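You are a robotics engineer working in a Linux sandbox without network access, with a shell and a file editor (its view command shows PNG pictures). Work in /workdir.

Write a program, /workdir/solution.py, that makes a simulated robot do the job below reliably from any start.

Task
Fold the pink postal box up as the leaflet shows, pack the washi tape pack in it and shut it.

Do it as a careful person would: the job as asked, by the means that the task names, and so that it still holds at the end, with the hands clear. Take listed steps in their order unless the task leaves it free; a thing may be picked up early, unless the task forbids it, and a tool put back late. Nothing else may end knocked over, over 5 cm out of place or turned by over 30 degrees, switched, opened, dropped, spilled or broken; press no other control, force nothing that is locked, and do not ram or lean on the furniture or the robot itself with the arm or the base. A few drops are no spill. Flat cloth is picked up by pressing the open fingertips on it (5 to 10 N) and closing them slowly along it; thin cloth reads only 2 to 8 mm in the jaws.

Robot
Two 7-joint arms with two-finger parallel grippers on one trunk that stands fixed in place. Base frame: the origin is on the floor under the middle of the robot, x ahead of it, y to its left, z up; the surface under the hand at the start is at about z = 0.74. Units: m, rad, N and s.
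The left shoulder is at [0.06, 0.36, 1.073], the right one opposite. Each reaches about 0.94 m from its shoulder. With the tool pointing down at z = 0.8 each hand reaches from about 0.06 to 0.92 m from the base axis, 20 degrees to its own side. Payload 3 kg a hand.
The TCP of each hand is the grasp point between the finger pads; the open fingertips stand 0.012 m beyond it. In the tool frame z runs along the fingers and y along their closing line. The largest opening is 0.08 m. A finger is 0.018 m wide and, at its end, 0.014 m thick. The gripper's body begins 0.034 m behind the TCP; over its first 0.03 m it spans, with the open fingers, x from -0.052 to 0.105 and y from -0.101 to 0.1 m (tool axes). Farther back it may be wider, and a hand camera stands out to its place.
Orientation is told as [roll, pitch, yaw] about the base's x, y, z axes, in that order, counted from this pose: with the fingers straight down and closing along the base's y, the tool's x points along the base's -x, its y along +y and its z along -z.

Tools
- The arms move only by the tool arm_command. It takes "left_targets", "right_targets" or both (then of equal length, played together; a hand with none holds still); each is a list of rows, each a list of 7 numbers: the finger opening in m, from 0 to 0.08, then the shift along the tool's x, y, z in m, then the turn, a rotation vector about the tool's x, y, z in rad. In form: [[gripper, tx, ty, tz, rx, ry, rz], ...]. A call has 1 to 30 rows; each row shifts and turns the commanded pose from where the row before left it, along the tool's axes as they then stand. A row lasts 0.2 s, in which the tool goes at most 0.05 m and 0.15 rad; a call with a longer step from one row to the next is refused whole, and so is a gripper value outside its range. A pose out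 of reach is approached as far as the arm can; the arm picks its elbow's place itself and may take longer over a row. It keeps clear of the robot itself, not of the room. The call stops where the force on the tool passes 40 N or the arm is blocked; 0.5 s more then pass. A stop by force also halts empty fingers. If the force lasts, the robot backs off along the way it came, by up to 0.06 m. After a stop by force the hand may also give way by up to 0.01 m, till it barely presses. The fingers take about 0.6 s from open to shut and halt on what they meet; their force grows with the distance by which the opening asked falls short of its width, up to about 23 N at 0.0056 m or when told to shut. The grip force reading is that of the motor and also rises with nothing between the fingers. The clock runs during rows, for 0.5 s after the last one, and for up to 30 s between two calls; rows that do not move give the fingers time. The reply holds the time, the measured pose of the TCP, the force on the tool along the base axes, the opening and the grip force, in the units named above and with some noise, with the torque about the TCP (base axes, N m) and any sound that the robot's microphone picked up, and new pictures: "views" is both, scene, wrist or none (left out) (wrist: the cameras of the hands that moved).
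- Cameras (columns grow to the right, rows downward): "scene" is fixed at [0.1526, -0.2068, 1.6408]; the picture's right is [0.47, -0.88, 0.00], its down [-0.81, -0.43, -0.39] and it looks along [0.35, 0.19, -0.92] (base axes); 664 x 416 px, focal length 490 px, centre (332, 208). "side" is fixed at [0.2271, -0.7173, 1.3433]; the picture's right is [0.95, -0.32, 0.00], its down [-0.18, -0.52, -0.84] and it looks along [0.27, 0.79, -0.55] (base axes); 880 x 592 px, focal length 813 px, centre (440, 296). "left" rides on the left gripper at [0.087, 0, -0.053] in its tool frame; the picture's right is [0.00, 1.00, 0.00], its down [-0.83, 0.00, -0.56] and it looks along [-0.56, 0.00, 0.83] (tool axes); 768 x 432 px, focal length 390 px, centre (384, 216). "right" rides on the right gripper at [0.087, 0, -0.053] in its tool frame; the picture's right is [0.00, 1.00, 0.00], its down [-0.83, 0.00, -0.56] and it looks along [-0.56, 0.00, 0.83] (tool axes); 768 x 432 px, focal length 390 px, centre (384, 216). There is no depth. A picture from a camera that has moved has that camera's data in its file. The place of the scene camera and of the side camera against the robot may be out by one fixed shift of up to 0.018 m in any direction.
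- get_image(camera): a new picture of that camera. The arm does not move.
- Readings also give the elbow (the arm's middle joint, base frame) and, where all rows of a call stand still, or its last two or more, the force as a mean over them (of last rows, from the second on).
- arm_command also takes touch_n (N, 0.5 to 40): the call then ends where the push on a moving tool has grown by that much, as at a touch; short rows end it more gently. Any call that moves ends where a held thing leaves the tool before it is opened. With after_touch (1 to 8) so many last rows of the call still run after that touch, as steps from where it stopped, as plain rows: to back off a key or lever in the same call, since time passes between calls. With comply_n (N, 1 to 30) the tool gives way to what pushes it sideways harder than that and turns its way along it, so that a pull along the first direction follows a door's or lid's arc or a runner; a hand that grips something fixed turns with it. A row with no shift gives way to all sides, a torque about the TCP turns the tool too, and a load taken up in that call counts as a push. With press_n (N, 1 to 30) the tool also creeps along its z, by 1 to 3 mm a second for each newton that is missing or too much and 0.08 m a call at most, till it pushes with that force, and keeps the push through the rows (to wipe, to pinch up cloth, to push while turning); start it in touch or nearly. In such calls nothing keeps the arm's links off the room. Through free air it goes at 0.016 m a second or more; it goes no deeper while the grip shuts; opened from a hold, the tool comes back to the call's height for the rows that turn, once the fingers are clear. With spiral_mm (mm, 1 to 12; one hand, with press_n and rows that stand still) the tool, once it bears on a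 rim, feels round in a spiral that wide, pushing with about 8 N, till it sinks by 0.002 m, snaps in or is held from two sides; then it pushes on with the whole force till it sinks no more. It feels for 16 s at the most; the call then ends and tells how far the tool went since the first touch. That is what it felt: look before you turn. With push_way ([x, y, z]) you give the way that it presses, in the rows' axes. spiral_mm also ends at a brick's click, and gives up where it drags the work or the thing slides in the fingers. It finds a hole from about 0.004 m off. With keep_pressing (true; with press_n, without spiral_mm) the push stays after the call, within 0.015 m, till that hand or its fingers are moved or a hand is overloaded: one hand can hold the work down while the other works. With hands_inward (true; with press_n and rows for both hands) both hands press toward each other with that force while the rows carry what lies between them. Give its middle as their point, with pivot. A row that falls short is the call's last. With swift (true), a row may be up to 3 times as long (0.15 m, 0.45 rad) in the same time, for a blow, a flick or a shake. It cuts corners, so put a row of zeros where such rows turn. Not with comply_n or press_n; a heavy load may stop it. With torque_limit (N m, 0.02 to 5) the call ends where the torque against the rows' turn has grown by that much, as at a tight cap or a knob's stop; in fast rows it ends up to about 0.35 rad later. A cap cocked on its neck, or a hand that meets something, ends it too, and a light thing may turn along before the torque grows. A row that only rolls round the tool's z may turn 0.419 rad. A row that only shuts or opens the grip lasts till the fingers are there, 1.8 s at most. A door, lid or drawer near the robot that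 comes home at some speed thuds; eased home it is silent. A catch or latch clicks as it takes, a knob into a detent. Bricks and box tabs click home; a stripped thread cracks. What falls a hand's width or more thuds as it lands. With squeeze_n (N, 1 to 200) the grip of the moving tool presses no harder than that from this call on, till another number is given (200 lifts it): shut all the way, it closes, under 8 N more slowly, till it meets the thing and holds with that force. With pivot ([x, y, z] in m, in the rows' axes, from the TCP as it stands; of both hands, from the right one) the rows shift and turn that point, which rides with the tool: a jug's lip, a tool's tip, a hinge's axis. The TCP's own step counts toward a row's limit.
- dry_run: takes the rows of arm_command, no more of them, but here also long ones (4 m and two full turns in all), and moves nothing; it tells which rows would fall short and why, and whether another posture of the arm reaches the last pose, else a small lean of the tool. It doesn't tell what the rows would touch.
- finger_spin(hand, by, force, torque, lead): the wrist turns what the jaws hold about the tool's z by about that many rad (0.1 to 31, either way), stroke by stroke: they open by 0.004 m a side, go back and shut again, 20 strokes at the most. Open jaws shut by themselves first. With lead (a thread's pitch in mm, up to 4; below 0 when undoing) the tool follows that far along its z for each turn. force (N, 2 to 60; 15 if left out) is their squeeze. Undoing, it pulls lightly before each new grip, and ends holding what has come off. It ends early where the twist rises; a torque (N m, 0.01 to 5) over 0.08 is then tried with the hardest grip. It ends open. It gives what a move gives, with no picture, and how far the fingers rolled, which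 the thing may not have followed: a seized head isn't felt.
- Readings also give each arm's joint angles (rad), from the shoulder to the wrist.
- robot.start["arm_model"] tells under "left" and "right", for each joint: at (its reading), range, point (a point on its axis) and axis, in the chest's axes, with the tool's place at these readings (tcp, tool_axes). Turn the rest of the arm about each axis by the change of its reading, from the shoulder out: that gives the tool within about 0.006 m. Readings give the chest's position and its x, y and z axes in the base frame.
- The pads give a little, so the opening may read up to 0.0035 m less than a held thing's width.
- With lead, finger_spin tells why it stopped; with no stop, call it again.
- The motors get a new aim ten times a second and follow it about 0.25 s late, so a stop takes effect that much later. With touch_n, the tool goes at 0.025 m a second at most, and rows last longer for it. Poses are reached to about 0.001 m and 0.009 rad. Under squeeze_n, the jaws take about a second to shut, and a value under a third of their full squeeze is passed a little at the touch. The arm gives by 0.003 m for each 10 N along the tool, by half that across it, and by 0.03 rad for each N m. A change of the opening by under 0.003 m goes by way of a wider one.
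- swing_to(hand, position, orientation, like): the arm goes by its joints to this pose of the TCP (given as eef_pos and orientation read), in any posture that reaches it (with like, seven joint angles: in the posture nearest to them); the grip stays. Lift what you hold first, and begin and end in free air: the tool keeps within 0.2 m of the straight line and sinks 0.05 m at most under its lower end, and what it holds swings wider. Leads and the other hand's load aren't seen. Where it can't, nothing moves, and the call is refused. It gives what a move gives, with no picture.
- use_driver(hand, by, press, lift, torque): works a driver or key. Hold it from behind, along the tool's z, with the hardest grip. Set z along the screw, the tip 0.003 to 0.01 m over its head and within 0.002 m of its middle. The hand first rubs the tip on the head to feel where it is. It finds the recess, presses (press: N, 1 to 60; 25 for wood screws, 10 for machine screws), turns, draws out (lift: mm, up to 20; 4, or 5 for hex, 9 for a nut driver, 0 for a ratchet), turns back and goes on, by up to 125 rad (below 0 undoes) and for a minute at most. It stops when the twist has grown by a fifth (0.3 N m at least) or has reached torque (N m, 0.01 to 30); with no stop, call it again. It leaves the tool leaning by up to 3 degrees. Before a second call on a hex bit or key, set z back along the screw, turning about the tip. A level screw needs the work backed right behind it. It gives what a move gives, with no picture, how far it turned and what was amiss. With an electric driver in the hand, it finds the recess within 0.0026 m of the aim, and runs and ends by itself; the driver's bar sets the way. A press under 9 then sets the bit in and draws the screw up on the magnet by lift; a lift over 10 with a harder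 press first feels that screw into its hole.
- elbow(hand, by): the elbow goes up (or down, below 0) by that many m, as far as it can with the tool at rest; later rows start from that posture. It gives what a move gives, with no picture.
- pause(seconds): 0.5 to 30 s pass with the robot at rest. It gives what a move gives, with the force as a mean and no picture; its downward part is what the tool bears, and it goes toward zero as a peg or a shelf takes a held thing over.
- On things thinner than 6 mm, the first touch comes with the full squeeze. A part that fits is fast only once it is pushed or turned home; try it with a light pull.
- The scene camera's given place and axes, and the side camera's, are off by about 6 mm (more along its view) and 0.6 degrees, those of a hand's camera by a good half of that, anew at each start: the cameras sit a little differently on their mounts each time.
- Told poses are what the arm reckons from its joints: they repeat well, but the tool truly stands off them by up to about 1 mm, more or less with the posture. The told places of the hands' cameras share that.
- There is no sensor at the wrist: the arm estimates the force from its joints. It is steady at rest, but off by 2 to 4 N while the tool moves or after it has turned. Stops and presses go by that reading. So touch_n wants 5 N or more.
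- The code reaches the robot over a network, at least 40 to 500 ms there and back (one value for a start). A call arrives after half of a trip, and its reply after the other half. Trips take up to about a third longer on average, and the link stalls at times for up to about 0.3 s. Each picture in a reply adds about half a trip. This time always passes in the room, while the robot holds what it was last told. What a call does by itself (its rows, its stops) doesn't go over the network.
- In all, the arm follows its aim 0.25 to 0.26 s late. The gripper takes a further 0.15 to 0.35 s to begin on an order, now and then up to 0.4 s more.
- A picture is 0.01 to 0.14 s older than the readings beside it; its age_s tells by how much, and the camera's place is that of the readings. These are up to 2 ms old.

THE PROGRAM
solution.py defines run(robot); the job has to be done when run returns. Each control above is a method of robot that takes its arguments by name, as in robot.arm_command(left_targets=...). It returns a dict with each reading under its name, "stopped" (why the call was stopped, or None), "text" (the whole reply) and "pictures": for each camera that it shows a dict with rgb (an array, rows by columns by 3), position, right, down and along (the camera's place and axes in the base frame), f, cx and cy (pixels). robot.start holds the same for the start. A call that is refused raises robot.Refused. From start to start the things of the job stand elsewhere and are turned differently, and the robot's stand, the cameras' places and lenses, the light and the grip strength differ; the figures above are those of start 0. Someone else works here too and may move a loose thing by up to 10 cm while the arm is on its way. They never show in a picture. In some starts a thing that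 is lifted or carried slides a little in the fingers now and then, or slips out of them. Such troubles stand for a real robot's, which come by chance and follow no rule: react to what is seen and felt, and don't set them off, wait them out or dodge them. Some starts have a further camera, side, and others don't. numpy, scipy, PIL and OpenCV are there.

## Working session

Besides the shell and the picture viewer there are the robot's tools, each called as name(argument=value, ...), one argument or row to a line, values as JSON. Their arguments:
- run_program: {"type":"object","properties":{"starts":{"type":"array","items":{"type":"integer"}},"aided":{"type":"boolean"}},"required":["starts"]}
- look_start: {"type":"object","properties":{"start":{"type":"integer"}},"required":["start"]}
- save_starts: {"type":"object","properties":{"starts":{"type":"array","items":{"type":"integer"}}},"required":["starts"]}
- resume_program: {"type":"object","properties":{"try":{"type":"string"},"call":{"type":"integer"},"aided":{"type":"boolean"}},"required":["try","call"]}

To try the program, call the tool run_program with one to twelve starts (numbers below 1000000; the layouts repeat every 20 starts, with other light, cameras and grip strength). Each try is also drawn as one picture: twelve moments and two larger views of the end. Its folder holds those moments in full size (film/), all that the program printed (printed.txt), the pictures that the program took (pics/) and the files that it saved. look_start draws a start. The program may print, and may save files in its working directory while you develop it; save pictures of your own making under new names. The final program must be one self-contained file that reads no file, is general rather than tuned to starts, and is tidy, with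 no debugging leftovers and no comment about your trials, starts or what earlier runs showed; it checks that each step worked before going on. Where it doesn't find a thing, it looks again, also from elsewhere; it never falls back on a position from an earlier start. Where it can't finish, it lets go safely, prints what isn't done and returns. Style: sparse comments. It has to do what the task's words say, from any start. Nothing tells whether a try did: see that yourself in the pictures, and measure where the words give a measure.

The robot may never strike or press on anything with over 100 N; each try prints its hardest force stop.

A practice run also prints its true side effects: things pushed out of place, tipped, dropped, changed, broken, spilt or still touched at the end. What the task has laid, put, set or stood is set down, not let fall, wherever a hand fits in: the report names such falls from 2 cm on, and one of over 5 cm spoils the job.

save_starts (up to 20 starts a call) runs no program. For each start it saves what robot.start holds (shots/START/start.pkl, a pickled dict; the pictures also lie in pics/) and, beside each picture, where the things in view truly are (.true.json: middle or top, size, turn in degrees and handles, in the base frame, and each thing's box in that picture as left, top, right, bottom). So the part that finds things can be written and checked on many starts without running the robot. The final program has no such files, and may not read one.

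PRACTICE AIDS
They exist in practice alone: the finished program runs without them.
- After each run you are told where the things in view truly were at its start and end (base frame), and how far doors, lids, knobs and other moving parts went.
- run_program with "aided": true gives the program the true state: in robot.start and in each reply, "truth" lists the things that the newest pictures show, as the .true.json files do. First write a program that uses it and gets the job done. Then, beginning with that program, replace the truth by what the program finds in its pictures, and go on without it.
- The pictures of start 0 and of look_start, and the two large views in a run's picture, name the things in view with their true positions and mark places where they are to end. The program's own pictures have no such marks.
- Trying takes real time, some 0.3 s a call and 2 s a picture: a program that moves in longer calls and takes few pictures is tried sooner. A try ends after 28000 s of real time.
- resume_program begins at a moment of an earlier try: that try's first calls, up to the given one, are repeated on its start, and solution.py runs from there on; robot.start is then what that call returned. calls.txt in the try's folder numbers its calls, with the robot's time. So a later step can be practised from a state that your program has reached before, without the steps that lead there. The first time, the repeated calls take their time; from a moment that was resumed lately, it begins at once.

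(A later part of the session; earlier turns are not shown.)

View /workdir/pics/m.png

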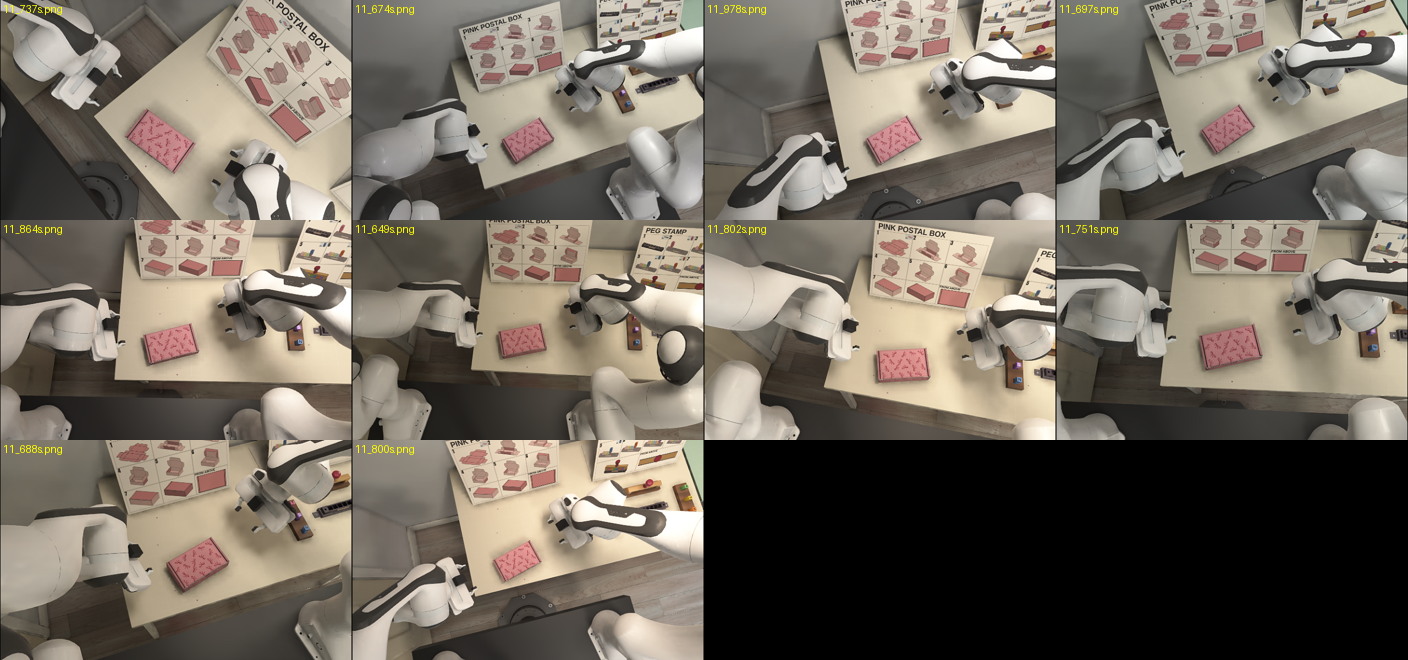

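```bash
cd /workdir && cmp solution.py dev/final_v3.py && echo same && python -m py_compile solution.py && echo compiles && wc -l solution.py && grep -nE "open\(|imwrite|\.save\(|pickle|truth" solution.py; echo done
```

```text
same
compiles
1247 solution.py
done
```

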